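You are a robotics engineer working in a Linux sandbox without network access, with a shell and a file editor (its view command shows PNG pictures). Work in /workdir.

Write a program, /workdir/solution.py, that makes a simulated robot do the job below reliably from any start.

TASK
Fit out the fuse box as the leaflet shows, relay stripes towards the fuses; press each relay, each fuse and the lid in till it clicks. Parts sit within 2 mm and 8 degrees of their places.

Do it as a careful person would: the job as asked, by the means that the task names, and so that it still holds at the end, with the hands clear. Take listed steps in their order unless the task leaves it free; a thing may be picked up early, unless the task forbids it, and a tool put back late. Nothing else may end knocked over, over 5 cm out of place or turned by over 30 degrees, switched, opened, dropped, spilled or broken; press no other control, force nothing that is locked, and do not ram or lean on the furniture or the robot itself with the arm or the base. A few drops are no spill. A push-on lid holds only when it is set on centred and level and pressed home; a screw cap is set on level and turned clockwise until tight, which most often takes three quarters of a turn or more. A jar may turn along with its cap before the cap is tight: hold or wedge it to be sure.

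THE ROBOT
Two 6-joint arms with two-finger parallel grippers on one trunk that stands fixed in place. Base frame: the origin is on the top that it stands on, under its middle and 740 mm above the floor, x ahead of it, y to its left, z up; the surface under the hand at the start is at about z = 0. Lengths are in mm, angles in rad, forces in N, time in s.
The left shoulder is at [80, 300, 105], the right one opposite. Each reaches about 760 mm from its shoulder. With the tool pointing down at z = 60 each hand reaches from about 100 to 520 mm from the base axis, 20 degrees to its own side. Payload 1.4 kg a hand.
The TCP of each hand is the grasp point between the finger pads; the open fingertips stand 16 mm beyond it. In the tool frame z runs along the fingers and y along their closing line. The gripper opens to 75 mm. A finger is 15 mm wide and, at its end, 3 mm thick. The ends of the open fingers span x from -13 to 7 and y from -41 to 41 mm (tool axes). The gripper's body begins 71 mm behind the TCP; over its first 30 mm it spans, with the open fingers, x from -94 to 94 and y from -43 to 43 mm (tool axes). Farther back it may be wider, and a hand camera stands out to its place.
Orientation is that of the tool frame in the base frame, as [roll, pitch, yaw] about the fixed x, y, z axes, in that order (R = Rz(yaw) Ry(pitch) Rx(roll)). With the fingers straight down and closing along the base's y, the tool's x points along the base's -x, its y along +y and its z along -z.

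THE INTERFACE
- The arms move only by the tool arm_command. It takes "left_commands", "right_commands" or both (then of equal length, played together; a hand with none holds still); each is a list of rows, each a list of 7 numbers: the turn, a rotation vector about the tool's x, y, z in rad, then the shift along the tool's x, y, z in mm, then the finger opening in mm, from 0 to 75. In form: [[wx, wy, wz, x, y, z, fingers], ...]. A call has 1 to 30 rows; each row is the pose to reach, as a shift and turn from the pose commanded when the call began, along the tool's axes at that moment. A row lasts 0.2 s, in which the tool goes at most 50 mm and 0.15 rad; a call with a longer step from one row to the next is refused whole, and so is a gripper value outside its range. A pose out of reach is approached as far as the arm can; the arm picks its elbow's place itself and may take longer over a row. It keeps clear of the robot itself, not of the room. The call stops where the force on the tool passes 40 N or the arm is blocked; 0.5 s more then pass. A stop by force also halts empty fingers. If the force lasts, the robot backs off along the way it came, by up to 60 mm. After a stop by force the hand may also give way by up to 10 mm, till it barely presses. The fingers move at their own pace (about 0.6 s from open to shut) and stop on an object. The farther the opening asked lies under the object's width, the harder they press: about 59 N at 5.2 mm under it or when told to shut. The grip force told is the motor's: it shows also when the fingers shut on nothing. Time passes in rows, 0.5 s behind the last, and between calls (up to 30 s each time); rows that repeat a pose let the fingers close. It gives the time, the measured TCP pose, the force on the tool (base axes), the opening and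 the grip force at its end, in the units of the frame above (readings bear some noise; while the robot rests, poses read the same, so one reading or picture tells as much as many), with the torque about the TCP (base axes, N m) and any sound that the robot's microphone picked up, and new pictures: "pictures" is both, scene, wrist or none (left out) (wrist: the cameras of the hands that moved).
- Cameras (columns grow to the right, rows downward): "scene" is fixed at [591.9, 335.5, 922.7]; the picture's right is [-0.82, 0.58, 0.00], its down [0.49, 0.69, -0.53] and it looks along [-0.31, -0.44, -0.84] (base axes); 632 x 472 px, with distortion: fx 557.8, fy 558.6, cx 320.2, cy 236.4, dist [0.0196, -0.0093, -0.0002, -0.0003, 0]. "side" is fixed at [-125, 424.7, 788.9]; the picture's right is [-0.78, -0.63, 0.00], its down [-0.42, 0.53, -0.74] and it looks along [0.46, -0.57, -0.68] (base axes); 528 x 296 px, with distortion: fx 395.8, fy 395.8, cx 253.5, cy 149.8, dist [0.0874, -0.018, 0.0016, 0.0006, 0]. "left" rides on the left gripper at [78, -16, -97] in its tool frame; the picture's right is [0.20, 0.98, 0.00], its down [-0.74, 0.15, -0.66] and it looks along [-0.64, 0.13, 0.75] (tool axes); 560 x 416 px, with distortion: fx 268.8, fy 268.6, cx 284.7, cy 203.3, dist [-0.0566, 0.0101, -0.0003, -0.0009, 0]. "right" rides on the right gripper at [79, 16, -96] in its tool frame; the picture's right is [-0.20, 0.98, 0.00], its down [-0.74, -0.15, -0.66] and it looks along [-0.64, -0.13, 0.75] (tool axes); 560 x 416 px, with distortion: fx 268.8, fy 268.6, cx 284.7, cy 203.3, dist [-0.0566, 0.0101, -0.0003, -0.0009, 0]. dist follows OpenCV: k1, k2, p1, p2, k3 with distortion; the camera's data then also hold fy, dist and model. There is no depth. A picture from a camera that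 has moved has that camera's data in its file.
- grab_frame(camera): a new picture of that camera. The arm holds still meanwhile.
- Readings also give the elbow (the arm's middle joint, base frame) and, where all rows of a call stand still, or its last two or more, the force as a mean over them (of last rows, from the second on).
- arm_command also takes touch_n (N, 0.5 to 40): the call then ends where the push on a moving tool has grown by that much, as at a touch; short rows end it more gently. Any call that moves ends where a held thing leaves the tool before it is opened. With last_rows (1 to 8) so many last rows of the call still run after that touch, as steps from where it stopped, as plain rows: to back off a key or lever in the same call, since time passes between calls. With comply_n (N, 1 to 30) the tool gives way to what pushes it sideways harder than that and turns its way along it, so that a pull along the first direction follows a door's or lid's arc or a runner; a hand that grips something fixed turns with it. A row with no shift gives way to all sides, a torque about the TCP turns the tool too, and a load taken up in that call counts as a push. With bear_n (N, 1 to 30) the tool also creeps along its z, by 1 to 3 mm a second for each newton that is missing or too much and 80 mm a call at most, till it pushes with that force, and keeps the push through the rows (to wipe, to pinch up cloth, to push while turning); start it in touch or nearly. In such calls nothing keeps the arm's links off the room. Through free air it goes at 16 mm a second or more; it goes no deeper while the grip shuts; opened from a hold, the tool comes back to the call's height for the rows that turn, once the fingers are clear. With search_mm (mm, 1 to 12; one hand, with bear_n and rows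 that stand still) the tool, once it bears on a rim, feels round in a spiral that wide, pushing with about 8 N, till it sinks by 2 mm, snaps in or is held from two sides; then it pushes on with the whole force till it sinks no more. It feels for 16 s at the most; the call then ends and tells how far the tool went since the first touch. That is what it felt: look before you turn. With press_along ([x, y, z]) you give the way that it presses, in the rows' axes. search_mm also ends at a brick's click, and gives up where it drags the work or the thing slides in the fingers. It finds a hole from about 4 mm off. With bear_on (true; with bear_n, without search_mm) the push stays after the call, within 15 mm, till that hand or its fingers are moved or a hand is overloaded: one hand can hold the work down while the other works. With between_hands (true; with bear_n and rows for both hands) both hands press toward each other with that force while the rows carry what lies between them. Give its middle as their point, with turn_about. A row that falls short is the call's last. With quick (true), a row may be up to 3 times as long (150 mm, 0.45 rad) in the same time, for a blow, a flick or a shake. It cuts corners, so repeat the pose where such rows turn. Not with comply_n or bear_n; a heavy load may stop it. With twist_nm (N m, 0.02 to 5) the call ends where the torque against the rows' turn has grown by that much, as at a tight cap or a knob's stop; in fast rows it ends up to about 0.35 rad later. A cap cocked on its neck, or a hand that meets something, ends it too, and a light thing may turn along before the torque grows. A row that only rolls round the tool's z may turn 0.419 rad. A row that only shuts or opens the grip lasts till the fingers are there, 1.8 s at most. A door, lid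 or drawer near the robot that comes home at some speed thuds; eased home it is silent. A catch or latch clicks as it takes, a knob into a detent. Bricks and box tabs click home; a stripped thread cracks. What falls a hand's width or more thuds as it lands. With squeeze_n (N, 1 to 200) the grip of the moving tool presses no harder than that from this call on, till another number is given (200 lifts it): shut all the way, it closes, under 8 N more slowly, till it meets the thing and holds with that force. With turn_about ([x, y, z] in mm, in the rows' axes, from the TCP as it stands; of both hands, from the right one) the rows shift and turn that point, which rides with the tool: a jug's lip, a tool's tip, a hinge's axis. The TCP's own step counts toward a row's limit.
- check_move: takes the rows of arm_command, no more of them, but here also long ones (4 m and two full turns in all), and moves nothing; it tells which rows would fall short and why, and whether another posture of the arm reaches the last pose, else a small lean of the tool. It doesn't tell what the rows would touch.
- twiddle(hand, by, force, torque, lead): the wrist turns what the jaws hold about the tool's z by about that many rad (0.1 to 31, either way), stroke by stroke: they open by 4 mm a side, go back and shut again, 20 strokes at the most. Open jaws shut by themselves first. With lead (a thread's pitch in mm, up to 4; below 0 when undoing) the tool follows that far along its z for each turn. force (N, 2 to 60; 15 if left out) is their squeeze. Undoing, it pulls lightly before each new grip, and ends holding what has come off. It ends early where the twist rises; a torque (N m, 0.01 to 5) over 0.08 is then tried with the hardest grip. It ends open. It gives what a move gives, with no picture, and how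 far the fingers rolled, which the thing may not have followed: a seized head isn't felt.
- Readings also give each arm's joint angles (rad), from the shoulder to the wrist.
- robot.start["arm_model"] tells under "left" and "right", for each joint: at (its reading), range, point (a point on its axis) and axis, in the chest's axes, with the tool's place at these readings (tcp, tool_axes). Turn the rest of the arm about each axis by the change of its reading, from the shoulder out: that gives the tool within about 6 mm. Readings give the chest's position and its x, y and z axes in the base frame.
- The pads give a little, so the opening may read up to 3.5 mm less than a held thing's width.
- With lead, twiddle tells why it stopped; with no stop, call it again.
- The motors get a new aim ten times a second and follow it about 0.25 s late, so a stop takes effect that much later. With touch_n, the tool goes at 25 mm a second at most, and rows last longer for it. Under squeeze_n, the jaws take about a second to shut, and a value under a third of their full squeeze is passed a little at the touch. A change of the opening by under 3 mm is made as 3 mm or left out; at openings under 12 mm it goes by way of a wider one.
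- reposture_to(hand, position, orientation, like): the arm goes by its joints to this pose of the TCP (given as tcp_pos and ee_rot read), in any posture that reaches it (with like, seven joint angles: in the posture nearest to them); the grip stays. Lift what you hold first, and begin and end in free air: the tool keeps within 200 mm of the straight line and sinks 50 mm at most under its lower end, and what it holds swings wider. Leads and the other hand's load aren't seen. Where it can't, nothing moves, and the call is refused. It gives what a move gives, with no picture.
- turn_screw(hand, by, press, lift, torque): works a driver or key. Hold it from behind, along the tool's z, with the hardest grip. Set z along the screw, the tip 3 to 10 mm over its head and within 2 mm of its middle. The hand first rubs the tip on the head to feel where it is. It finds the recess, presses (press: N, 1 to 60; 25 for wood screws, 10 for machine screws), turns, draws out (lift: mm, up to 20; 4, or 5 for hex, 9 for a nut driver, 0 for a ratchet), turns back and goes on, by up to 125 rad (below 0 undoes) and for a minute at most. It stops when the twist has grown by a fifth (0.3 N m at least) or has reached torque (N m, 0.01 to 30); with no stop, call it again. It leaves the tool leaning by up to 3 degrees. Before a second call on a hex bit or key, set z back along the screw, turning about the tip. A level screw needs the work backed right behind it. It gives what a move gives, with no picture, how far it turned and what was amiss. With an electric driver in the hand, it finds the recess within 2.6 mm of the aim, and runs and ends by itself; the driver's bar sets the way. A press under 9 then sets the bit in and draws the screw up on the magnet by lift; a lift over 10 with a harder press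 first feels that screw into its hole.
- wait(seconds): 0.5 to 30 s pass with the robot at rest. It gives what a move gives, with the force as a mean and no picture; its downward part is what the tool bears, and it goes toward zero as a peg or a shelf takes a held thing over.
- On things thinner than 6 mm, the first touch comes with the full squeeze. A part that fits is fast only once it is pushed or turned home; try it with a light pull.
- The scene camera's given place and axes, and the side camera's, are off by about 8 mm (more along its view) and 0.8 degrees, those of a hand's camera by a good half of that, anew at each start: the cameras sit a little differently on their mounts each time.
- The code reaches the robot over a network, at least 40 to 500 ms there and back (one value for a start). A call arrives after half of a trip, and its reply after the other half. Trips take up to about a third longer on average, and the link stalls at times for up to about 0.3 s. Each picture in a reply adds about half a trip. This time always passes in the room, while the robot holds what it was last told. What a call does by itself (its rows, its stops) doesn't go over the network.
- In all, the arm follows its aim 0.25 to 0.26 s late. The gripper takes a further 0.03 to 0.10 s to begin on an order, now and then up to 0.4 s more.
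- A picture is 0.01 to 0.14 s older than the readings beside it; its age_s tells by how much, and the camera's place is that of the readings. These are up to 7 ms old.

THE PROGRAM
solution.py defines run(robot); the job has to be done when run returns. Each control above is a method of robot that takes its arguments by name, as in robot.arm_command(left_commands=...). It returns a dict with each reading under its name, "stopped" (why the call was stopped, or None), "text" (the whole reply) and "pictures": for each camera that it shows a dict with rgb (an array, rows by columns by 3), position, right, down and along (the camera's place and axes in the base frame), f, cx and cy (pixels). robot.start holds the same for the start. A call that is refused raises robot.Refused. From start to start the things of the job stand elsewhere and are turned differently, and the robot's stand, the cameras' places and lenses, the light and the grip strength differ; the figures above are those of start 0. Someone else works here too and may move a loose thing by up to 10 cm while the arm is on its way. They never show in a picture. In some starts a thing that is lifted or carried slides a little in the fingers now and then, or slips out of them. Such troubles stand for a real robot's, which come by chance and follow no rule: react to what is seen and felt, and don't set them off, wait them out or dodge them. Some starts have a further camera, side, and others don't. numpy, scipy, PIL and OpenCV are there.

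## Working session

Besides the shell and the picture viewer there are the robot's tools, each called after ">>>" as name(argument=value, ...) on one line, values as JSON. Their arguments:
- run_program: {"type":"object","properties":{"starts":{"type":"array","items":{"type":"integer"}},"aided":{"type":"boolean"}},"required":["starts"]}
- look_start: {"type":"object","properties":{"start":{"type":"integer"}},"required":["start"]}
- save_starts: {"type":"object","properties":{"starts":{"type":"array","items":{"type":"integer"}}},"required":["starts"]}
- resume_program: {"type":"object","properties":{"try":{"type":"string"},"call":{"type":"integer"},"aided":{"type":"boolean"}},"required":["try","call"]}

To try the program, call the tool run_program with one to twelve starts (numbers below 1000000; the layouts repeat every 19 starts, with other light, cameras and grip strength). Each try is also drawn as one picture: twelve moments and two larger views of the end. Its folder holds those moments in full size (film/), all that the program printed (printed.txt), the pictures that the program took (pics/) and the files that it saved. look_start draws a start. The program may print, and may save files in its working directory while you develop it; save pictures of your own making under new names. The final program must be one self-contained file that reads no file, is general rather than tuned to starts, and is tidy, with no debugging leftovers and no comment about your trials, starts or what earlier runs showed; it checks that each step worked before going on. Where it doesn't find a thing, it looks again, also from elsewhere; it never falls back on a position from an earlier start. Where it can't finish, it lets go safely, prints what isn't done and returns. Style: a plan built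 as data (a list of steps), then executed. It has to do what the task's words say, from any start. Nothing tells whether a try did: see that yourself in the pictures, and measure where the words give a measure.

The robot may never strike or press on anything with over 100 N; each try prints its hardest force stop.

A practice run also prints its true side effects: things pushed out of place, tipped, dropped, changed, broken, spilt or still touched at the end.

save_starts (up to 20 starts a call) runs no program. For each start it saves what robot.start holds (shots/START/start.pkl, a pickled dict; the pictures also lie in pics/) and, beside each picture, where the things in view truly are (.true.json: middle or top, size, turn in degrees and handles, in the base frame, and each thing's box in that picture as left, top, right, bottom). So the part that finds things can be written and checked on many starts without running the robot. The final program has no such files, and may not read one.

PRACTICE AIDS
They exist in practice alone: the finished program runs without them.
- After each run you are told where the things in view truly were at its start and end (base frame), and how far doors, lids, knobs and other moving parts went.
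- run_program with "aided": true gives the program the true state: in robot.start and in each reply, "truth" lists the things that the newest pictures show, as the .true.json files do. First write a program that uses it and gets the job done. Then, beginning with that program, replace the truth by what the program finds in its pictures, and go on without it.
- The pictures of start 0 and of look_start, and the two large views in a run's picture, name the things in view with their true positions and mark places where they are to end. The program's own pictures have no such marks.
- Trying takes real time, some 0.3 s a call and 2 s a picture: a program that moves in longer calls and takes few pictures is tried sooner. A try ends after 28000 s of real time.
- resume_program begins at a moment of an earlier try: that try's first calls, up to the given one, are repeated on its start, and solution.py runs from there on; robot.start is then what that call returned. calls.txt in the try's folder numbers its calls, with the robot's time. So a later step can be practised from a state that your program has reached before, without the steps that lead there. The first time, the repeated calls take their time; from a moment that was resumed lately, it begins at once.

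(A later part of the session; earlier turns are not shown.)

```bash
cd /workdir; cat src/j_job.py
```

```text
# ---------------------------------------------------------------- the work

PRESSES = (9, 15, 20, 24, 28, 32)  # N, one after the other till the thing clicks
HOVER = 48.0  # from where the hand works to where it comes and goes
BESIDE = np.array([2.2, 2.2])  # where a thing is sure to miss its socket
PECKS = 10  # at a socket
TRIES = 6  # for each step


def between_pads(thing, T, width):
    """The frame T of a thing on the tool, as the closing pads square and centre it."""
    axis = abs(T[1, :3]).argmax()
    lean = np.cross(T[:3, axis] * np.sign(T[1, axis]), [0, 1, 0])
    middle = spot(T, SHAPES[thing.kind].middle)
    T = shift(*middle) @ frame([*lean, 0, 0, 0]) @ shift(*-middle) @ T
    return shift(y=-spot(T, [0, 0, (BODY[thing.kind][2] - width / 2) * (axis == 2)])[1]) @ T


class Search:
    """Where a socket lies from where it is seen, as odds that each miss changes."""

    def __init__(self, kind):
        self.places = np.stack(np.meshgrid(*[np.arange(-3.5, 3.51, 0.1)] * 2), -1)
        squares = (self.places ** 2).sum(-1)
        self.odds = np.exp(-squares / 0.5) + 0.04 * np.exp(-squares / 3.5)
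        self.play = np.array(PLAYS[kind])
        self.strays = [np.zeros(2)] * 2  # of the hand, from its aims

    def catches(self, at):
        """For each place of the socket, how likely the thing goes in when it comes down at a point."""
        return ramp(abs(self.places - at) - self.play, 0.3, -0.3).prod(-1)

    def missed(self, aim, at):
        self.odds *= 1 - 0.9 * self.catches(at)
        self.strays.append(at - aim)

    def best(self):
        """The aim that promises most."""
        chances = cv2.filter2D(self.odds, -1, blur(self.catches(0), 2), borderType=cv2.BORDER_CONSTANT)
        return self.places.reshape(-1, 2)[chances.argmax()] - np.clip(np.mean(self.strays[-5:], 0), -1.5, 1.5)


class Job(Bench):
    """The steps of the plan and the moves that they are made of."""

    lid_rest = None  # the frame from which the lid was taken

    def holds(self, arm):
        """Whether the fingers are shut on something."""
        return arm.jaws == 0 and arm.opening > 4

    def shut(self, arm, thing, T, width):
        """Shuts the fingers on a thing whose frame in the room is T."""
        self.grip(arm, 0)
        tall = BODY[thing.kind][2]
        if width == tall + PINS[thing.kind] and arm.opening < tall + 2:  # a finger has passed over the pins
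            width = tall
        if not -3.5 < arm.opening - width < 2:
            missed = arm.opening
            self.grip(arm, min(width + 12, OPEN))
            raise Trouble(f"the fingers shut to {missed:.0f} mm on the {thing.colour} {thing.kind}")
        arm.load = Thing(thing.colour, between_pads(thing, inv(arm.tool) @ T, width))

    def check_load(self, arm, picture=None):
        """Makes sure that the hand still holds its thing, and sees where it sits between the fingers."""
        if not self.holds(arm):
            raise Trouble(f"the {arm.load.colour} {arm.load.kind} has left the fingers")
        picture = picture or self.picture(arm)
        T, share = locate_held(picture, arm.load, arm.tool)
        if share > 0.35:
            arm.load.T = T
            if not arm.load.striped:
                arm.load.read_stripe(picture, arm.tool @ T)
        return share

    def follow(self, arm, thing):
        """Looks again at a thing that the hand hovers over, if enough of it can be seen from there."""
        picture, shape = self.picture(arm).screen(self.stands() + self.loose((thing, self.lid)), -1.5), SHAPES[thing.kind]
        shown, shares = picture.sees(shape.points + 0.5 * shape.signs * [1, 0, 1], thing.T), shape.outline(picture, thing.T)[2]
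        if shares @ shown < 0.4 * shares.sum():
            return
        x, y, yaw = grid(*[np.arange(-7.5, 7.6, 1.25)] * 2, rad(np.arange(-6, 7, 3)))
        frames = planar(thing.middle[0] + x, thing.middle[1] + y, yaw) @ shift(*-thing.middle[:2]) @ thing.T
        scores = outline_scores(picture, thing.kind, thing.colour, frames, shown) - 0.008 * np.hypot(x, y)
        T, share = fit_resting(picture, thing.kind, thing.colour, frames[scores.argmax()])
        if share < 0.15:
            raise Trouble(f"the {thing.colour} {thing.kind} is no longer where it was")
        if share > 0.42:  # in a glare, the earlier look is the better one
            thing.T = T

    def reach_for(self, thing, grip):
        """Brings the fingers down to a resting thing."""
        arm = grip.arm
        self.park(self.other(arm))
        self.grip(arm, grip.opening)
        self.travel(arm, arm.over(thing.T @ grip.frame, HOVER))
        self.follow(arm, thing)
        tips = lowest(thing.T @ grip.frame, finger_pair(grip.opening))
        top = thing.middle[2] + (abs(thing.T[2, :3]) * SHAPES[thing.kind].half).sum()
        over = shift(z=max(top + 6, 26) - tips)
        self.ease(arm, over @ thing.T @ grip.frame)
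        if grip.score < 4:
            self.follow(arm, thing)
            self.ease(arm, over @ thing.T @ grip.frame)
        goal = thing.T @ grip.frame
        stop = self.ease(arm, shift(z=-0.5) @ goal, 7)
        if stop or arm.tool[2, 3] > goal[2, 3] + 4.5:
            raise Trouble(f"the fingers met something above the {thing.colour} {thing.kind}")

    def nudge(self, part, grip):
        """Pushes a lying part out into the open with the shut fingers."""
        arm = grip.arm
        self.reach_for(part, grip)
        start = shift(z=-4) @ part.T @ grip.frame  # so that they brush the table
        if not (self.line(arm, start, 6) or self.line(arm, shift(*(NUDGE + STANDOFF) * grip.way) @ start, 6)):
            self.line(arm, shift(*NUDGE * grip.way) @ start, 6)
            part.T = shift(*NUDGE * grip.way) @ part.T
        self.rise(arm, 50)

    def pick(self, thing, grip):
        """Takes a resting thing and lifts it."""
        arm = grip.arm
        self.reach_for(thing, grip)
        self.shut(arm, thing, thing.T, grip.width)
        self.parts = [part for part in self.parts if part is not thing]
        self.lid = None if thing is self.lid else self.lid
        self.rise(arm, 55)
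        self.check_load(arm)

    def lay_down(self, arm):
        """Lays the part that the hand holds on a free place of the table, or the lid where it was."""
        self.park(self.other(arm))
        thing = arm.load
        bed = self.lid_rest @ inv(thing.T) if thing.kind == "lid" else choose_bed(self, arm)
        self.travel(arm, arm.over(bed, HOVER), then=bed)
        self.line(arm, bed, 9)
        T = arm.tool @ thing.T
        self.grip(arm, min(arm.opening + 16, OPEN))
        arm.load = None
        if thing.kind == "lid":
            self.lid = Thing(thing.colour, self.lid_rest)
        else:
            ground = planar(*spot(T, SHAPES[thing.kind].middle)[:2], math.atan2(-T[1, 2], -T[0, 2]))
            self.parts.append(Thing(thing.colour, ground @ rests(thing.kind)["flat"]))
        self.rise(arm, 50)

    def fetch(self, colour):
        """Gets a part into the left hand, held so that the right hand can take it by its head."""
        for moves in range(7):
            part = self.pick_out(colour)
            grips = choose_grips(self, part, self.arms)
            least = min(2, grips[0].score - 2) if grips else 0
            grip = self.first_possible(part, [grip for grip in grips if grip.ready and grip.score > least] + grips)
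            if grip is None or grip.score < 1.5 and moves < 2:
                grip = self.first_possible(part, choose_nudges(self, part)) or grip
            if grip is None:
                part, grip = self.in_the_way(part)
            if grip.way is not None:
                self.nudge(part, grip)
                continue
            self.pick(part, grip)
            if grip.ready and part.colour == colour:
                return
            self.lay_down(grip.arm)
        raise Trouble(f"the {colour} {KINDS[colour]} doesn't come to lie handily")

    def first_possible(self, part, grips):
        """The first of the grips on a part to which the robot finds a way, or None."""
        failures = 0
        for grip in grips:
            arm, goal = grip.arm, part.T @ grip.frame
            if barred_room(arm, arm.joints(shift(z=[0, HOVER]) @ goal)).min() > 0 and failures < 15:
                try:
                    self.park(self.other(arm))
                    self.grip(arm, grip.opening)
                    self.way_to(arm, arm.over(goal, HOVER), then=goal)
                    return grip
                except Trouble:
                    failures += 1
        return None

    def in_the_way(self, part):
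        """A neighbour that keeps the fingers from a part, and a grip on it."""
        for other in sorted(self.parts, key=lambda each: np.linalg.norm(each.middle - part.middle))[1:3]:
            if np.linalg.norm(other.middle - part.middle) < 70:
                other = self.inspect(other)
                grip = self.first_possible(other, choose_grips(self, other, self.arms)) if other else None
                if grip is not None:
                    return other, grip
        raise Trouble(f"the fingers can't get at the {part.colour} {part.kind}")

    def offer(self, socket):
        """Brings the hands together; gives the right one's grip and the part's frame as that hand sees it."""
        left, right = self.arms
        part = left.load
        for tries in range(5):
            closing = int(abs(part.T[1, 0]) > 0.7)
            grip = head_grip(right, part.kind, self.box @ socket, closing)
            self.grip(right, BODY[part.kind][closing] + 15)
            holds = [part.T] + [part.T @ turn(2, math.pi)] * (part.kind == "fuse")
            meetings = [(*choose_meeting(self, (inv(T), grip)), T) for T in holds]
            meeting, ease, part.T = max(meetings, key=lambda each: min(each[1], 0.3) - each[0][2, 3] / 1500)
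            if ease < 0.15 - 0.03 * tries:
                self.routes += 1
                continue
            self.travel(left, meeting @ inv(part.T))
            self.check_load(left)
            if gap(left.tool @ part.T, meeting)[1] > rad(45):
                continue
            self.travel(right, left.tool @ part.T @ grip @ shift(z=-55))
            self.line(right, left.tool @ part.T @ grip @ shift(z=-32))
            picture = self.picture(right)
            T, share = locate_offered(picture, part, left.tool @ part.T)
            if share < 0.4:
                T = left.tool @ part.T
            seen = find_stripe(picture, T) if part.kind == "relay" else T
            if seen is not None and gap(seen, T)[1] < rad(45):
                return grip, seen
            self.line(right, right.tool @ shift(z=-35))
            self.park(right)
            if seen is None:
                raise Trouble("the relay's stripe can't be made out")
            part.T, part.striped = part.T @ turn(2, yaw_of(inv(T) @ seen)), True
        raise Trouble("no place for the hands to meet")

    def hand_over(self, socket):
        """Passes the part from the left hand to the right one."""
        left, right = self.arms
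        part, width = left.load, left.opening
        grip, T = self.offer(socket)
        stop = self.ease(right, T @ grip, 8)
        miss = right.tool[:3, 3] - (T @ grip)[:3, 3]
        if not stop and 2.5 < np.linalg.norm(miss) < 8:
            stop = self.ease(right, shift(*-0.7 * miss) @ T @ grip, 8)
        if stop or gap(right.tool, T @ grip)[0] > 4 or not self.holds(left):
            raise Trouble("the right hand didn't get round the part")
        self.shut(right, part, T, BODY[part.kind][abs(grip[:3, 1]).argmax()])
        left.load, right.load.striped = None, True
        self.grip(left, width + 14)
        self.line(left, left.tool @ shift(z=-50))
        self.park(left)
        self.check_load(right)

    def sight(self, arm, socket):
        """The frame at which the held thing would touch its socket, as the hand's camera sees it now, or None."""
        picture = self.picture(arm)
        self.check_load(arm, picture)
        if arm.load.kind == "lid":  # it dims the print, and needs no fine aim
            return self.box @ socket @ shift(z=STROKE["lid"])
        usable = self.usable(picture, self.box)
        box, count, _ = track_print(picture, self.box, usable, (5, 3, 1.5), np.r_[rad([0.4] * 3), [2] * 3])
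        return box @ socket @ shift(z=STROKE[arm.load.kind]) if count > max(30, 0.45 * usable.sum()) else None

    def hover(self, arm, socket):
        """Brings the thing close over its socket; gives what sight does."""
        for _ in range(3):
            self.travel(arm, arm.over(self.box @ socket @ inv(arm.load.T), STROKE[arm.load.kind] + HOVER))
            mouth = self.sight(arm, socket)
            if mouth is not None:
                self.ease(arm, mouth @ shift(z=8 + DROOP[arm.load.kind]) @ inv(arm.load.T))
                mouth = self.sight(arm, socket)
            if mouth is not None:
                return mouth
            self.rise(arm, 45)
            self.find_box(arm)
        raise Trouble("the socket can't be made out")

    def peck(self, arm, mouth, at):
        """Sets the thing down lightly at a point of the socket's mouth, the first joint's play taken up to one side."""
        def rows(heights):
            return arm.joints(mouth @ shift(*at, np.add(heights, DROOP[arm.load.kind])) @ inv(arm.load.T))

        aside = rows([2, 3.5, 3.5])
        aside[1:, 0] -= 6 * PLAY
        if self.send(arm, aside) or self.send(arm, rows(np.r_[3, 3, np.linspace(2.5, 0.2, 14)]), 14, rows([-1, -2.5, -4, -5])):
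            raise Trouble("the hand met something at the socket")

    def height(self, arm, mouth):
        return (inv(mouth) @ arm.tool @ arm.load.T)[2, 3]

    def feel(self, arm, socket):
        """As sight, while the thing stands on the box: that tells how far from the camera it is."""
        mouth = self.sight(arm, socket)
        if mouth is None:
            raise Trouble("the box is no longer where it was")
        ray = spot(arm.tool @ arm.load.T, SHAPES[arm.load.kind].middle) - (arm.tool @ arm.mount)[:3, 3]
        ray = mouth[:3, 2] if arm.load.kind == "lid" else ray
        return shift(*ray * self.height(arm, mouth) / (ray @ mouth[:3, 2])) @ mouth

    def first_touch(self, arm, socket, mouth):
        """Sets a part down beside its socket; gives what feel does."""
        for _ in range(3):
            self.peck(arm, mouth, BESIDE)
            stands, mouth = self.height(arm, mouth) > -2.5, self.feel(arm, socket)
            if stands:
                break
        return mouth

    def insert(self, arm, socket):
        """Finds the socket with the thing that the hand holds, and presses the thing in till it clicks."""
        thing, self.clicked = arm.load, False
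        for _ in range(2):
            search, mouth = Search(thing.kind), self.hover(arm, socket)
            if thing.kind != "lid":
                mouth = self.first_touch(arm, socket, mouth)
            for _ in range(PECKS):
                aim = search.best()
                self.peck(arm, mouth, aim)
                if self.press(arm, mouth):
                    break
                mouth = self.feel(arm, socket)
                search.missed(aim, (inv(mouth) @ arm.tool @ thing.T)[:2, 3])
            for _ in range(2):
                if not self.clicked and self.height(arm, mouth) < -5:  # it is jammed, and a fresh grip frees it
                    self.grip(arm, arm.opening + 8)
                    self.grip(arm, 0)
                    self.press(arm, mouth)
            if self.clicked:
                return
            self.rise(arm, 45)
        raise Trouble(f"the {thing.colour} {thing.kind} doesn't go in")

    def bear(self, arm, mouth, force):
        """Keeps the thing upright where it is, and bears down on it with a force."""
        thing = arm.load
        T = mouth @ shift(*(inv(mouth) @ arm.tool @ thing.T)[:3, 3]) @ inv(thing.T)
        start, goal = self.aimed(arm), arm.pressing(T, spot(thing.T, [0, 0, -5]), force)
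        way = np.linspace(start, np.clip(goal, JOINT_LOW, JOINT_HIGH), 4 + int(abs(goal - start).max() / 0.1))[1:]
        return self.send(arm, np.vstack([way, np.tile(way[-1], (4, 1))]), 7)

    def press(self, arm, mouth):
        """Presses ever harder till the thing clicks, if it sinks in at all, and lets up; tells whether it sank in."""
        for force in PRESSES:
            stop = self.bear(arm, mouth, force)
            sunk = self.clicked or self.height(arm, mouth) < -1.3 - 0.08 * force
            if stop or self.clicked or not sunk or not self.holds(arm):
                break
        self.bear(arm, mouth, 2)
        if self.clicked:
            self.bear(arm, mouth, 0)
        return sunk

    def let_go(self, arm, socket):
        """Leaves the hand's thing in its socket."""
        self.seated.append(Thing(arm.load.colour, socket))
        self.grip(arm, arm.opening + 10)
        arm.load = None
        self.rise(arm, 45)

    def fit(self, colour, number):
        """Puts a relay or a fuse into the socket with this number."""
        socket = SOCKETS[KINDS[colour]][number - 1]
        if any(part.T is socket for part in self.seated):
            return
        self.fetch(colour)
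        self.hand_over(socket)
        self.insert(self.right, socket)
        self.let_go(self.right, socket)

    def close(self):
        """Presses the lid onto the box."""
        arm = self.right
        if any(part.kind == "lid" for part in self.seated):
            return
        self.park(self.left)
        self.grip(arm, OPEN)
        self.find_box(arm)
        self.inspect_lid()
        self.lid_rest = self.lid.T
        grip, socket = lid_grip(self, self.lid)
        self.pick(self.lid, grip)
        self.insert(arm, socket)
        self.let_go(arm, socket)

    def withdraw(self):
        """Takes the hands out of the way, empty."""
        self.recover()
        for arm in self.arms:
            self.park(arm)

    def recover(self):
        """After trouble: gets the hands free and empty."""
        for arm in self.arms:
            if not self.holds(arm):
                arm.load = None
        for arm in (self.right, self.left):
            if self.room_at(arm)(arm.q) < 15:
                near = self.room_at(arm, alone=True)(arm.q) > 15
                if near:
                    self.line(arm, arm.tool @ shift(z=-45))
                else:
                    self.rise(arm, 45)
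        for arm in self.arms:
            if arm.load is not None:
                self.lay_down(arm)


PLAN = ([("find the things", Job.survey, ())]
        + [(f"relay {k}, {colour}", Job.fit, (colour, k)) for k, colour in enumerate(RELAYS, 1)]
        + [(f"fuse {k}, {colour}", Job.fit, (colour, k)) for k, colour in enumerate(FUSES, 1)]
        + [("lid", Job.close, ()), ("hands clear", Job.withdraw, ())])


def attempt(job, name, step, arguments):
    """Does a step, trying again after trouble; tells whether it got done."""
    for tries in range(TRIES):
        job.upset = tries > 0
        try:
            if job.upset:
                job.recover()
            step(job, *arguments)
            return True
        except Trouble as trouble:
            print(f"{name}: {trouble}")
    return False


def run(robot):
    job = Job(robot)
    for done, (name, step, arguments) in enumerate(PLAN):
        if not attempt(job, name, step, arguments):
            attempt(job, "letting go", Job.withdraw, ())
            print("Not done:", "; ".join(name for name, _, _ in PLAN[done:-1]))
            return
    print("All relays, all fuses and the lid have clicked home.")
```

```bash
cd /workdir; cat src/h_plan.py src/e_room.py
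```

```text
# ------------------------------------------------------------ choosing grips

# The tool's frame on a thing. A `ready` grip allows a handover; one with a `way` is for pushing that way.
Grip = collections.namedtuple("Grip", "arm frame width opening ready score way", defaults=[None])
HANDY = np.array([260, 80, 0])  # where the left hand takes things best
NUDGE, STANDOFF = 35.0, 8.0  # how far a part is pushed, and from how far behind it


def pinch(point, yaw, tilt, roll=0.0):
    """Tool frames with the pads at a point. A negative tilt lowers the camera."""
    return shift(*point) @ turn(2, yaw) @ turn(0, roll) @ DOWN @ turn(1, tilt) @ shift(*-PAD)


def lowest(frames, balls):
    return (place(frames, balls[:, :3])[..., 2] - balls[:, 3]).min(-1)


def table_grips(part):
    """Ways to take a resting part: tool frames, the width between the pads, and which allow a handover."""
    T, (thick, wide, tall), pins = part.T, BODY[part.kind], PINS[part.kind]
    if abs(T[2, 2]) > 0.7:
        tilts = [-50, -45, -40, 25, 30, 35]
        holds = [(1, [0, 0, tall / 2], wide)] + [(0, [0, 0, tall / 2], thick)] * (part.kind == "relay")
    else:
        tilts = [-45, -35, -25, -12, 0, 12, 22, 32]
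        holds = [(1, [0, 0, 6], wide)] + [(2, [0, y, (tall - pins) / 2], tall + pins) for y in ((-8, 8) if part.kind == "fuse" else (0,))]
    for axis, point, width in holds:
        yaw, tilt, roll = grid(math.atan2(-T[0, axis], T[1, axis]) + np.array([0, math.pi]), rad(tilts), rad([-5, 0, 5]))
        frames = pinch(spot(T, point), yaw, tilt, roll)
        if abs(T[2, 2]) > 0.7:
            yield frames, width, np.zeros(len(frames), bool), abs(roll)
            continue
        headward = frames[:, :3, 0] @ T[:3, 2] > 0
        ready = (axis == 1) & np.where(headward, tilt > rad(-15), tilt < rad(-20))
        for height in ([0.5] if part.kind == "fuse" else [6, 12]):
            drop = lowest(frames, finger_pair(width)) - (T[2, 3] - thick / 2 + height)
            yield shift(z=-drop) @ frames, width, ready, abs(roll) + 0.15 * abs(tilt) + 0.1 * (axis == 2) + 0.005 * height


def choose_grips(rig, part, arms):
    """The grips on a resting part that are in reach and clear of other things, the surest first."""
    blocks, found = rig.blocks((part,)) + ROBOT, []
    for frames, width, ready, awkward in table_grips(part):
        for arm in arms:
            reach = np.minimum(arm.slack(frames), arm.slack(shift(z=50) @ frames))
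            own = np.flatnonzero(reach > 0.04)
            if not len(own):
                continue
            q = arm.joints(frames[own])
            room = rig.room_at(arm, (part,), alone=True, fingers=False, shy=0)(q)
            ease = 8 * np.minimum(reach[own] - 0.3, 0) + 0.1 * np.minimum(body_room(*arm_balls(arm, q, False)) - 35, 0)
            for play in (7, 4.5, 2.5):
                fingers = finger_pair(width + 2 * play)
                clear = np.minimum(distance(place(frames[own], fingers[:, :3]), fingers[:, 3], blocks), room / 2)
                scores = np.minimum(clear, play) + ease - 10 * awkward[own]
                found += [Grip(arm, inv(part.T) @ frames[k], width, width + 2 * play, ready[k] and arm is rig.left, score)
                          for k, score, free in zip(own, scores, clear) if free > 1.2]
    return sorted(found, key=lambda grip: -grip.score)


def grip_ease(rig, part, T):
    """How well a part could be taken if it lay at the frame T."""
    T, part.T = part.T, T
    scores = [grip.score for grip in choose_grips(rig, part, rig.arms)]
    away = np.linalg.norm(part.middle - HANDY)
    part.T = T
    return max(scores, default=-4) - 0.02 * away


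def choose_nudges(rig, part):
    """Places from which shut fingers can push a lying part to where it is easier to take, the best first."""
    if abs(part.T[2, 2]) > 0.7:
        return []
    blocks, fingers, found = rig.blocks((part,)) + ROBOT, finger_pair(0), []
    points, radii, ease = part.balls()[:, :3], part.balls()[:, 3], grip_ease(rig, part, part.T)
    yaw, tilt, roll = grid(rad(np.arange(0, 360, 20)), rad(np.arange(-45, 36, 10)), rad(np.arange(-40, 41, 20)))
    tools = pinch(part.middle, yaw, tilt, roll)
    tools = shift(z=part.middle[2] - BODY[part.kind][0] / 2 + 1.5 - lowest(tools, fingers)) @ tools
    for angle in rad(np.arange(0, 360, 15)):
        way = np.array([math.cos(angle), math.sin(angle), 0])
        free = distance(points + np.linspace(0, NUDGE, 5)[:, None, None] * way, radii, blocks)
        if free.min() < min(free[0], 2) - 2 or not rig.floor(*(part.middle + NUDGE * way)[:2, None])[0] < part.middle[2]:
            continue
        gain = grip_ease(rig, part, shift(*NUDGE * way) @ part.T) - ease
        starts = shift(*-way * (((part.middle - points) @ way + radii).max() + STANDOFF)) @ tools
        ends = shift(*way * (NUDGE + STANDOFF)) @ starts
        for arm in rig.arms:
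            own = np.flatnonzero(np.min([arm.slack(T) for T in (starts, ends, shift(z=50) @ starts)], 0) > 0.1)
            if gain < 0.3 or not len(own):
                continue
            room = rig.room_at(arm, alone=True, fingers=False, shy=10)(arm.joints(np.array([starts[own], ends[own]]))).min(0)
            clear = np.min([distance(place(T[own], fingers[:, :3]), fingers[:, 3], near)
                            for T, near in ((starts, blocks + part.blocks()), (ends, blocks))] + [room / 2], 0)
            scores = np.minimum(clear, 6) + 0.7 * gain - np.hypot(tilt, roll)[own]
            found += [(scores[k], Grip(arm, inv(part.T) @ starts[own[k]], 0, 0, False, clear[k], way))
                      for k in np.argsort(-scores)[:3] if clear[k] > 2]
    return [grip for _, grip in sorted(found, key=lambda each: -each[0])]


def beds(rig, arm):
    """Tool frames at which an arm can let go of its part, and the ground under the part, the handiest first."""
    part, blocks = arm.load, rig.blocks()
    x, y = grid(np.arange(110, 480, 22.0), np.arange(-260, 300, 22.0))
    points = np.c_[x, y, 0 * x + 4][:, None]
    free = np.minimum(np.minimum(distance(points, 0, blocks), distance(points, 55, ROBOT)), 75)
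    handy = free - 0.06 * np.hypot(x - HANDY[0], y - HANDY[1]) - 0.03 * np.hypot(x - arm.tool[0, 3], y - arm.tool[1, 3])
    index, yaw, raised, rolled = grid(np.argsort(-handy)[:40], rad(np.arange(0, 360, 30)), rad([0, 10, 20, 30, 45, 60]),
                                      rad([0, 180] if part.kind == "fuse" else [0, 90, 180, 270]))
    grounds = planar(x[index], y[index], yaw)
    frames = grounds @ turn(1, raised) @ rests(part.kind)["flat"] @ turn(2, rolled) @ inv(part.T)
    good = frames[:, 2, 2] < -0.6
    frames, grounds, scores = frames[good], grounds[good], (handy[index] / 15 - 5 * raised)[good]
    balls = np.vstack([finger_pair(arm.opening + 16), part.balls()])
    frames = shift(z=1 - lowest(frames, balls)) @ frames
    reach = np.minimum(arm.slack(frames), arm.slack(shift(z=50) @ frames))
    again = [rig.left.slack(grounds @ pinch([5, 0, 5], turned, rad(tilt))) for turned, tilt in ((0, 0), (math.pi, -25))]
    scores += 8 * np.minimum(reach, 0.3) + 8 * np.minimum(np.max(again, 0), 0.4)
    scores += 3 * np.minimum(lowest(frames, HAND_BALLS) / 20, 1)
    scores += np.random.default_rng(rig.routes).normal(0, 0.1, len(scores))
    order = [k for k in np.argsort(-scores) if reach[k] > 0.08][:600]
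    frames, grounds, scores = frames[order], grounds[order], scores[order]
    room = rig.room_at(arm, alone=True, fingers=False)(arm.joints(frames))
    clear = np.minimum(room, distance(place(frames, balls[:, :3]), balls[:, 3], blocks))
    order = [k for k in np.argsort(-scores - np.minimum(clear, 25) / 5) if clear[k] > 6]
    return frames[order], grounds[order]


def choose_bed(rig, arm):
    """The first of the beds from which the left hand could take the part to pass it on, else the very first."""
    frames, grounds = beds(rig, arm)
    if not len(frames):
        raise Trouble("no free place to lay a part on")
    for k in np.sort(np.unique(grounds, axis=0, return_index=True)[1])[:60]:
        grips = choose_grips(rig, Thing(arm.load.colour, grounds[k] @ rests(arm.load.kind)["flat"]), [rig.left])
        if sum(grip.ready and grip.score > 4.5 for grip in grips) > 5:
            return frames[k]
    return frames[0]


def pressing_reach(arm, T, grips):
    """How far the joints stay from their limits while a thing is brought to the frame T and pressed home, with each grip."""
    pressed = np.array([arm.pressing(T @ grip, spot(inv(grip), [0, 0, -5]), 25) for grip in grips])
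    return np.min([slack(pressed) + 0.05] + [arm.slack(shift(z=z) @ T @ grips) for z in (-8, 35)], 0)


def head_grip(arm, kind, socket, closing):
    """The tool's frame on a part, closing along the part's x (0) or y (1), that best reaches its socket."""
    yaw, tilt = grid(rad(np.array([90, 270]) - 90 * closing), rad(np.arange(-30, 11, 5)))
    grips = pinch([0, 0, BODY[kind][2] - 9], yaw, tilt)
    reach = pressing_reach(arm, socket, grips)
    if reach.max() < 0:
        raise Trouble("the socket is out of reach")
    return grips[np.argmax(np.where(reach > 0, np.minimum(reach, 0.3) - 0.5 * abs(tilt + rad(14)), -9))]


def choose_meeting(rig, grips):
    """Where a part is best held for passing it on, with these tool frames on it: low, over bare table."""
    random = np.random.default_rng(rig.routes)
    frames = shift(*random.uniform([120, -150, 90], [420, 250, 260], (20000, 3)).T)
    frames[:, :3, :3] = Rotation.from_quat(random.normal(size=(len(frames), 4))).as_matrix()
    rooms, blocks = [rig.room_at(arm, alone=True) for arm in rig.arms], rig.blocks()
    for _ in range(5):
        tools = [(arm, room, frames @ grip @ shift(z=-back)) for arm, room, grip in zip(rig.arms, rooms, grips) for back in (0, 55)]
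        scores = np.min([arm.slack(T) for arm, _, T in tools], 0)
        keep = np.argsort(-(np.minimum(scores, 0.35) - frames[:, 2, 3] / 2500))[:120]
        frames, scores = frames[keep], scores[keep]
        for arm, room, T in tools:
            scores = np.minimum(scores, np.nan_to_num(room(arm.joints(T[keep])) / 100, nan=-9))
        bare = distance(frames[:, None, :3, 3] * [1, 1, 0], 0, blocks)
        stretch = np.maximum(np.hypot(frames[:, 0, 3] - 60, abs(frames[:, 1, 3]) + 300) - 480, 0)
        order = np.argsort(-(np.minimum(scores, 0.35) - (frames[:, 2, 3] + stretch) / 1500 + np.minimum(bare, 50) / 800))[:15]
        best, score = frames[order[0]], scores[order[0]]
        nudges = shift(*random.normal(0, 15, (3, 15 * 40)))
        nudges[:, :3, :3] = Rotation.from_rotvec(random.normal(0, 0.1, (len(nudges), 3))).as_matrix()
        frames = np.vstack([best[None], np.repeat(frames[order], 40, 0) @ nudges])
    return best, score


def lid_grip(rig, lid):
    """The right hand's grip on the lid's handle, and the seat, of two, that it reaches best with it."""
    arm = rig.right
    yaw, tilt = grid(rad([90, 270]), rad(np.arange(-30, 31, 5)))
    grips = pinch([0, 0, 0], yaw, tilt)
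    grips = shift(z=1.5 - lowest(grips, finger_pair(0))) @ grips
    seats = SOCKETS["lid"][0] @ turn(2, [0, math.pi])
    taking = np.minimum(arm.slack(lid.T @ grips), arm.slack(shift(z=35) @ lid.T @ grips))
    reach = np.array([np.minimum(taking, pressing_reach(arm, rig.box @ seat, grips)) for seat in seats])
    way, best = np.unravel_index(np.argmax(np.minimum(reach, 0.3) - 0.3 * abs(tilt + rad(10))), reach.shape)
    return Grip(arm, grips[best], BODY["lid"][0], 36, True, 9), seats[way]


# ------------------------------------------------------------ keeping clear

def finger_balls():
    """One finger as balls (x, y, z, radius), y counted from its pad."""
    balls = []
    for z in (14.6, 12, 9, 6, 2, -2, -7, -12, -18, -25, -33, -42, -52):
        radius = np.interp(-z, [-16, 10.8, 32, 52], [1.4, 3.8, 8.3, 12])
        back = np.interp(-z, [-16, 0, 18, 52], [-6, -20.2, -37, -92])
        xs = np.linspace(back + radius, 5 - radius, 2 + int((5 - back) / (1.3 * radius + 2.5)))
        balls += [(x, radius, z, radius) for x in xs]
    return np.array(balls)


FINGER_BALLS = finger_balls()
HAND_BALLS = np.array(
    [(x, y, -80, 19) for x in (-88, -64, -38, -12) for y in (-32, -11, 11, 32)]
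    + [(-44, 0, z, 34) for z in (-115, -140, -165)]
    + [(x, 0, z, 24) for x, z in ((0, -125), (25, -135), (52, -135))]
    + [(84, y, z, 24) for y in (-12, 12) for z in (-106, -126)], float)
LINK_BALLS = [np.array(balls, float) for balls in (
    [(0, 0, z, 48) for z in (-60, -10)] + [(0, 0, z, 42) for z in np.linspace(40, UPPER, 6)],
    [(-x, 0, z, 40) for x, z in zip((35, 45, 35, 25, 10), np.linspace(45, FORE - 10, 5))],
    [(0, 0, -z, 38) for z in (0, 37, WRIST)])]


def finger_pair(opening):
    finger = FINGER_BALLS + [0, opening / 2, 0, 0]
    return np.vstack([finger, finger * [1, -1, 1, 1]])


def block(T, low, high):
    """A cuboid between two corners, given in the frame T, as its middle's frame and its half sizes."""
    low, high = np.array(low, float), np.array(high, float)
    return T @ shift(*(low + high) / 2), (high - low) / 2


def block_balls(blocks, radius):
    """Balls that fill the given blocks."""
    balls = []
    for T, half in blocks:
        r = min(radius, half.min())
        axes = (np.linspace(r - h, h - r, 1 + math.ceil((h - r) / max(r, 2))) for h in half)
        points = place(T, np.stack(grid(*axes), -1))
        balls.append(np.c_[points, np.full(len(points), r)])
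    return np.vstack(balls)


def distance(points, radii, blocks):
    """For each set of balls (..., n, 3), the least distance to any block."""
    least = np.full(points.shape[:-2], 999.0)
    points = points.astype(np.float32)
    for T, half in blocks:
        out = abs((points - T[:3, 3].astype(np.float32)) @ T[:3, :3].astype(np.float32)) - half.astype(np.float32)
        x, y, z = np.moveaxis(out, -1, 0)
        inner = np.minimum(np.maximum(np.maximum(x, y), z), 0)
        outer = np.sqrt(np.maximum(x, 0) ** 2 + np.maximum(y, 0) ** 2 + np.maximum(z, 0) ** 2)
        least = np.minimum(least, (inner + outer - radii).min(-1))
    return least


def apart(points, radii, others, other_radii):
    """For each set of balls (..., n, 3), the least distance to the other balls (m, 3)."""
    squares = (points ** 2).sum(-1)[..., None] - 2 * points @ others.T + (others ** 2).sum(-1)
    return ((np.sqrt(np.maximum(squares, 0)) - other_radii).min(-1) - radii).min(-1)


def hidden(eye, points, middles, radii):
    """Which points the balls hide from the eye."""
    ways = points - eye
    lengths = np.linalg.norm(ways, axis=-1, keepdims=True)
    along = (ways / lengths) @ (middles - eye).T
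    aside = ((middles - eye) ** 2).sum(-1) - along ** 2
    return ((aside < radii ** 2) & (along > 30) & (along < lengths)).any(-1)


def arm_balls(arm, q, fingers=True):
    """Middles and radii of the balls of an arm and its load at the joint angles q; the first two are its base."""
    shoulder, elbow, pitch, _, tool = arm.links(np.asarray(q))
    hand = np.vstack([finger_pair(max(arm.jaws, arm.opening)), HAND_BALLS])
    if not fingers:
        hand = hand[hand[:, 2] < -30]
    elif arm.load is not None:
        hand = np.vstack([hand, arm.load.balls()])
    sets = list(zip((shoulder, elbow, pitch, tool), LINK_BALLS + [hand]))
    points = np.concatenate([place(T, balls[:, :3]) for T, balls in sets], -2)
    points[..., :2, :] = [(60, -300 * arm.side, 30), (60, -300 * arm.side, 85)]
    return points, np.concatenate([balls[:, 3] for _, balls in sets])


ROOM = np.eye(4)
ROBOT = [block(ROOM, [-250, -25, 0], [25, 25, 900]), block(ROOM, [-48, -48, 0], [48, 48, 70]),  # the mast
         block(ROOM, [24, -401, 0], [96, -199, 15]), block(ROOM, [24, 199, 0], [96, 401, 15])]  # the arms' plates
PEDESTALS = np.array([(60, y, z) for y in (-300, 300) for z in (30, 90)], float)
JOINT_WEIGHTS = np.array([1, 1, 1, 0.6, 0.5, 0.3])  # how much each joint moves the hand


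def body_room(points, radii):
    """How far the hand, among an arm's balls, stays from the robot's fixed parts and from its upper arm."""
    hand, radii = points[..., 16:, :], radii[16:]
    upper = np.linalg.norm(hand[..., None, :] - points[..., None, 3:7, :], axis=-1).min(-1) - 38 - radii
    return np.min([distance(hand, radii, ROBOT), apart(hand, radii, PEDESTALS, 52), upper.min(-1)], 0)


def barred_room(arm, q):
    """Roughly how many mm joint angles stay from those that the robot won't take."""
    ways = (np.asarray(q)[..., None, :] - np.reshape(arm.barred, (-1, 6))) * JOINT_WEIGHTS
    return 150 * np.linalg.norm(ways, axis=-1).min(-1, initial=9) - 15


def arm_corners(arm, own):
    """Sets of corners of the solids that make up an arm; from its `own` camera the wrist is out of sight."""
    shoulder, elbow, pitch, _, tool = arm.links(arm.q)
    ribs = [np.stack(grid([back, 5], [0, thick], [z]), -1)
            for back, thick, z in ((-6, 2.8, TIP), (-30.5, 7.7, -10.8), (-75, 31, -62), (-75, 31, -70))]
    sets = [(tool, (np.vstack(piece) + [0, arm.opening / 2, 0]) * [1, side, 1])
            for piece in (ribs[:2], ribs[1:]) for side in (-1, 1)]
    boxes = [(tool, [-100, 5], [-48, 48], [-100, -64]), (shoulder, [-75, 40], [-55, 55], [-105, 50]),
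             (shoulder, [-45, 45], [-50, 50], [0, UPPER + 45]), (elbow, [-90, 40], [-45, 45], [0, FORE - 40])]
    if not own:
        boxes += [(pitch, [-45, 45], [-45, 45], [-WRIST - 45, 45]), (tool, [-85, 112], [-40, 40], [-190, -80])]
    return [place(T, points) for T, points in sets + [(T, np.stack(grid(*spans), -1)) for T, *spans in boxes]]


def route(start, goal, room_at, margin, seed):
    """Joint angles from start to goal between which the straight ways keep `margin` mm clear."""
    random = np.random.default_rng(seed)
    weights, ends = JOINT_WEIGHTS, np.array([start, goal])
    tight = room_at(ends) - 2

    def clear(a, b):
        way = np.linspace(a, b, 3 + int(abs((b - a) * weights).max() / 0.035))
        near = np.linalg.norm((way[:, None] - ends) * weights, axis=-1)
        return (room_at(way) >= np.minimum(margin, (tight + 60 * near).min(1))).all()

    if clear(start, goal):
        return [start, goal]
    for spread in (0.25, 0.45, 0.8):
        nodes = start + (goal - start) * np.clip(random.uniform(-0.4, 1.4, (160, 1)), 0, 1)
        nodes += random.normal(size=nodes.shape) * spread * random.uniform(0.3, 1, (len(nodes), 1))
        nodes = np.clip(nodes, JOINT_LOW + [0.2, 0.2, 0.15, 0.15, 0.3, 0.1], JOINT_HIGH - [0.2, 0.2, 0.2, 0.15, 0.3, 0.1])
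        nodes = np.vstack([ends, nodes[room_at(nodes) > margin + 5][:70]])
        costs = np.linalg.norm((nodes[:, None] - nodes) * weights, axis=-1) + 0.15
        costs[0, 1] = costs[1, 0] = 0
        passed = set()
        for _ in range(150):
            lengths, before = dijkstra(costs, indices=1, return_predecessors=True)
            if np.isinf(lengths[0]):
                break
            way = [0]
            while way[-1] != 1:
                way.append(before[way[-1]])
            for a, b in zip(way, way[1:]):
                if (a, b) not in passed and not clear(nodes[a], nodes[b]):
                    costs[a, b] = costs[b, a] = 0
                    break
                passed.add((a, b))
            else:
                return list(nodes[way])
    raise Trouble("no free way")
```

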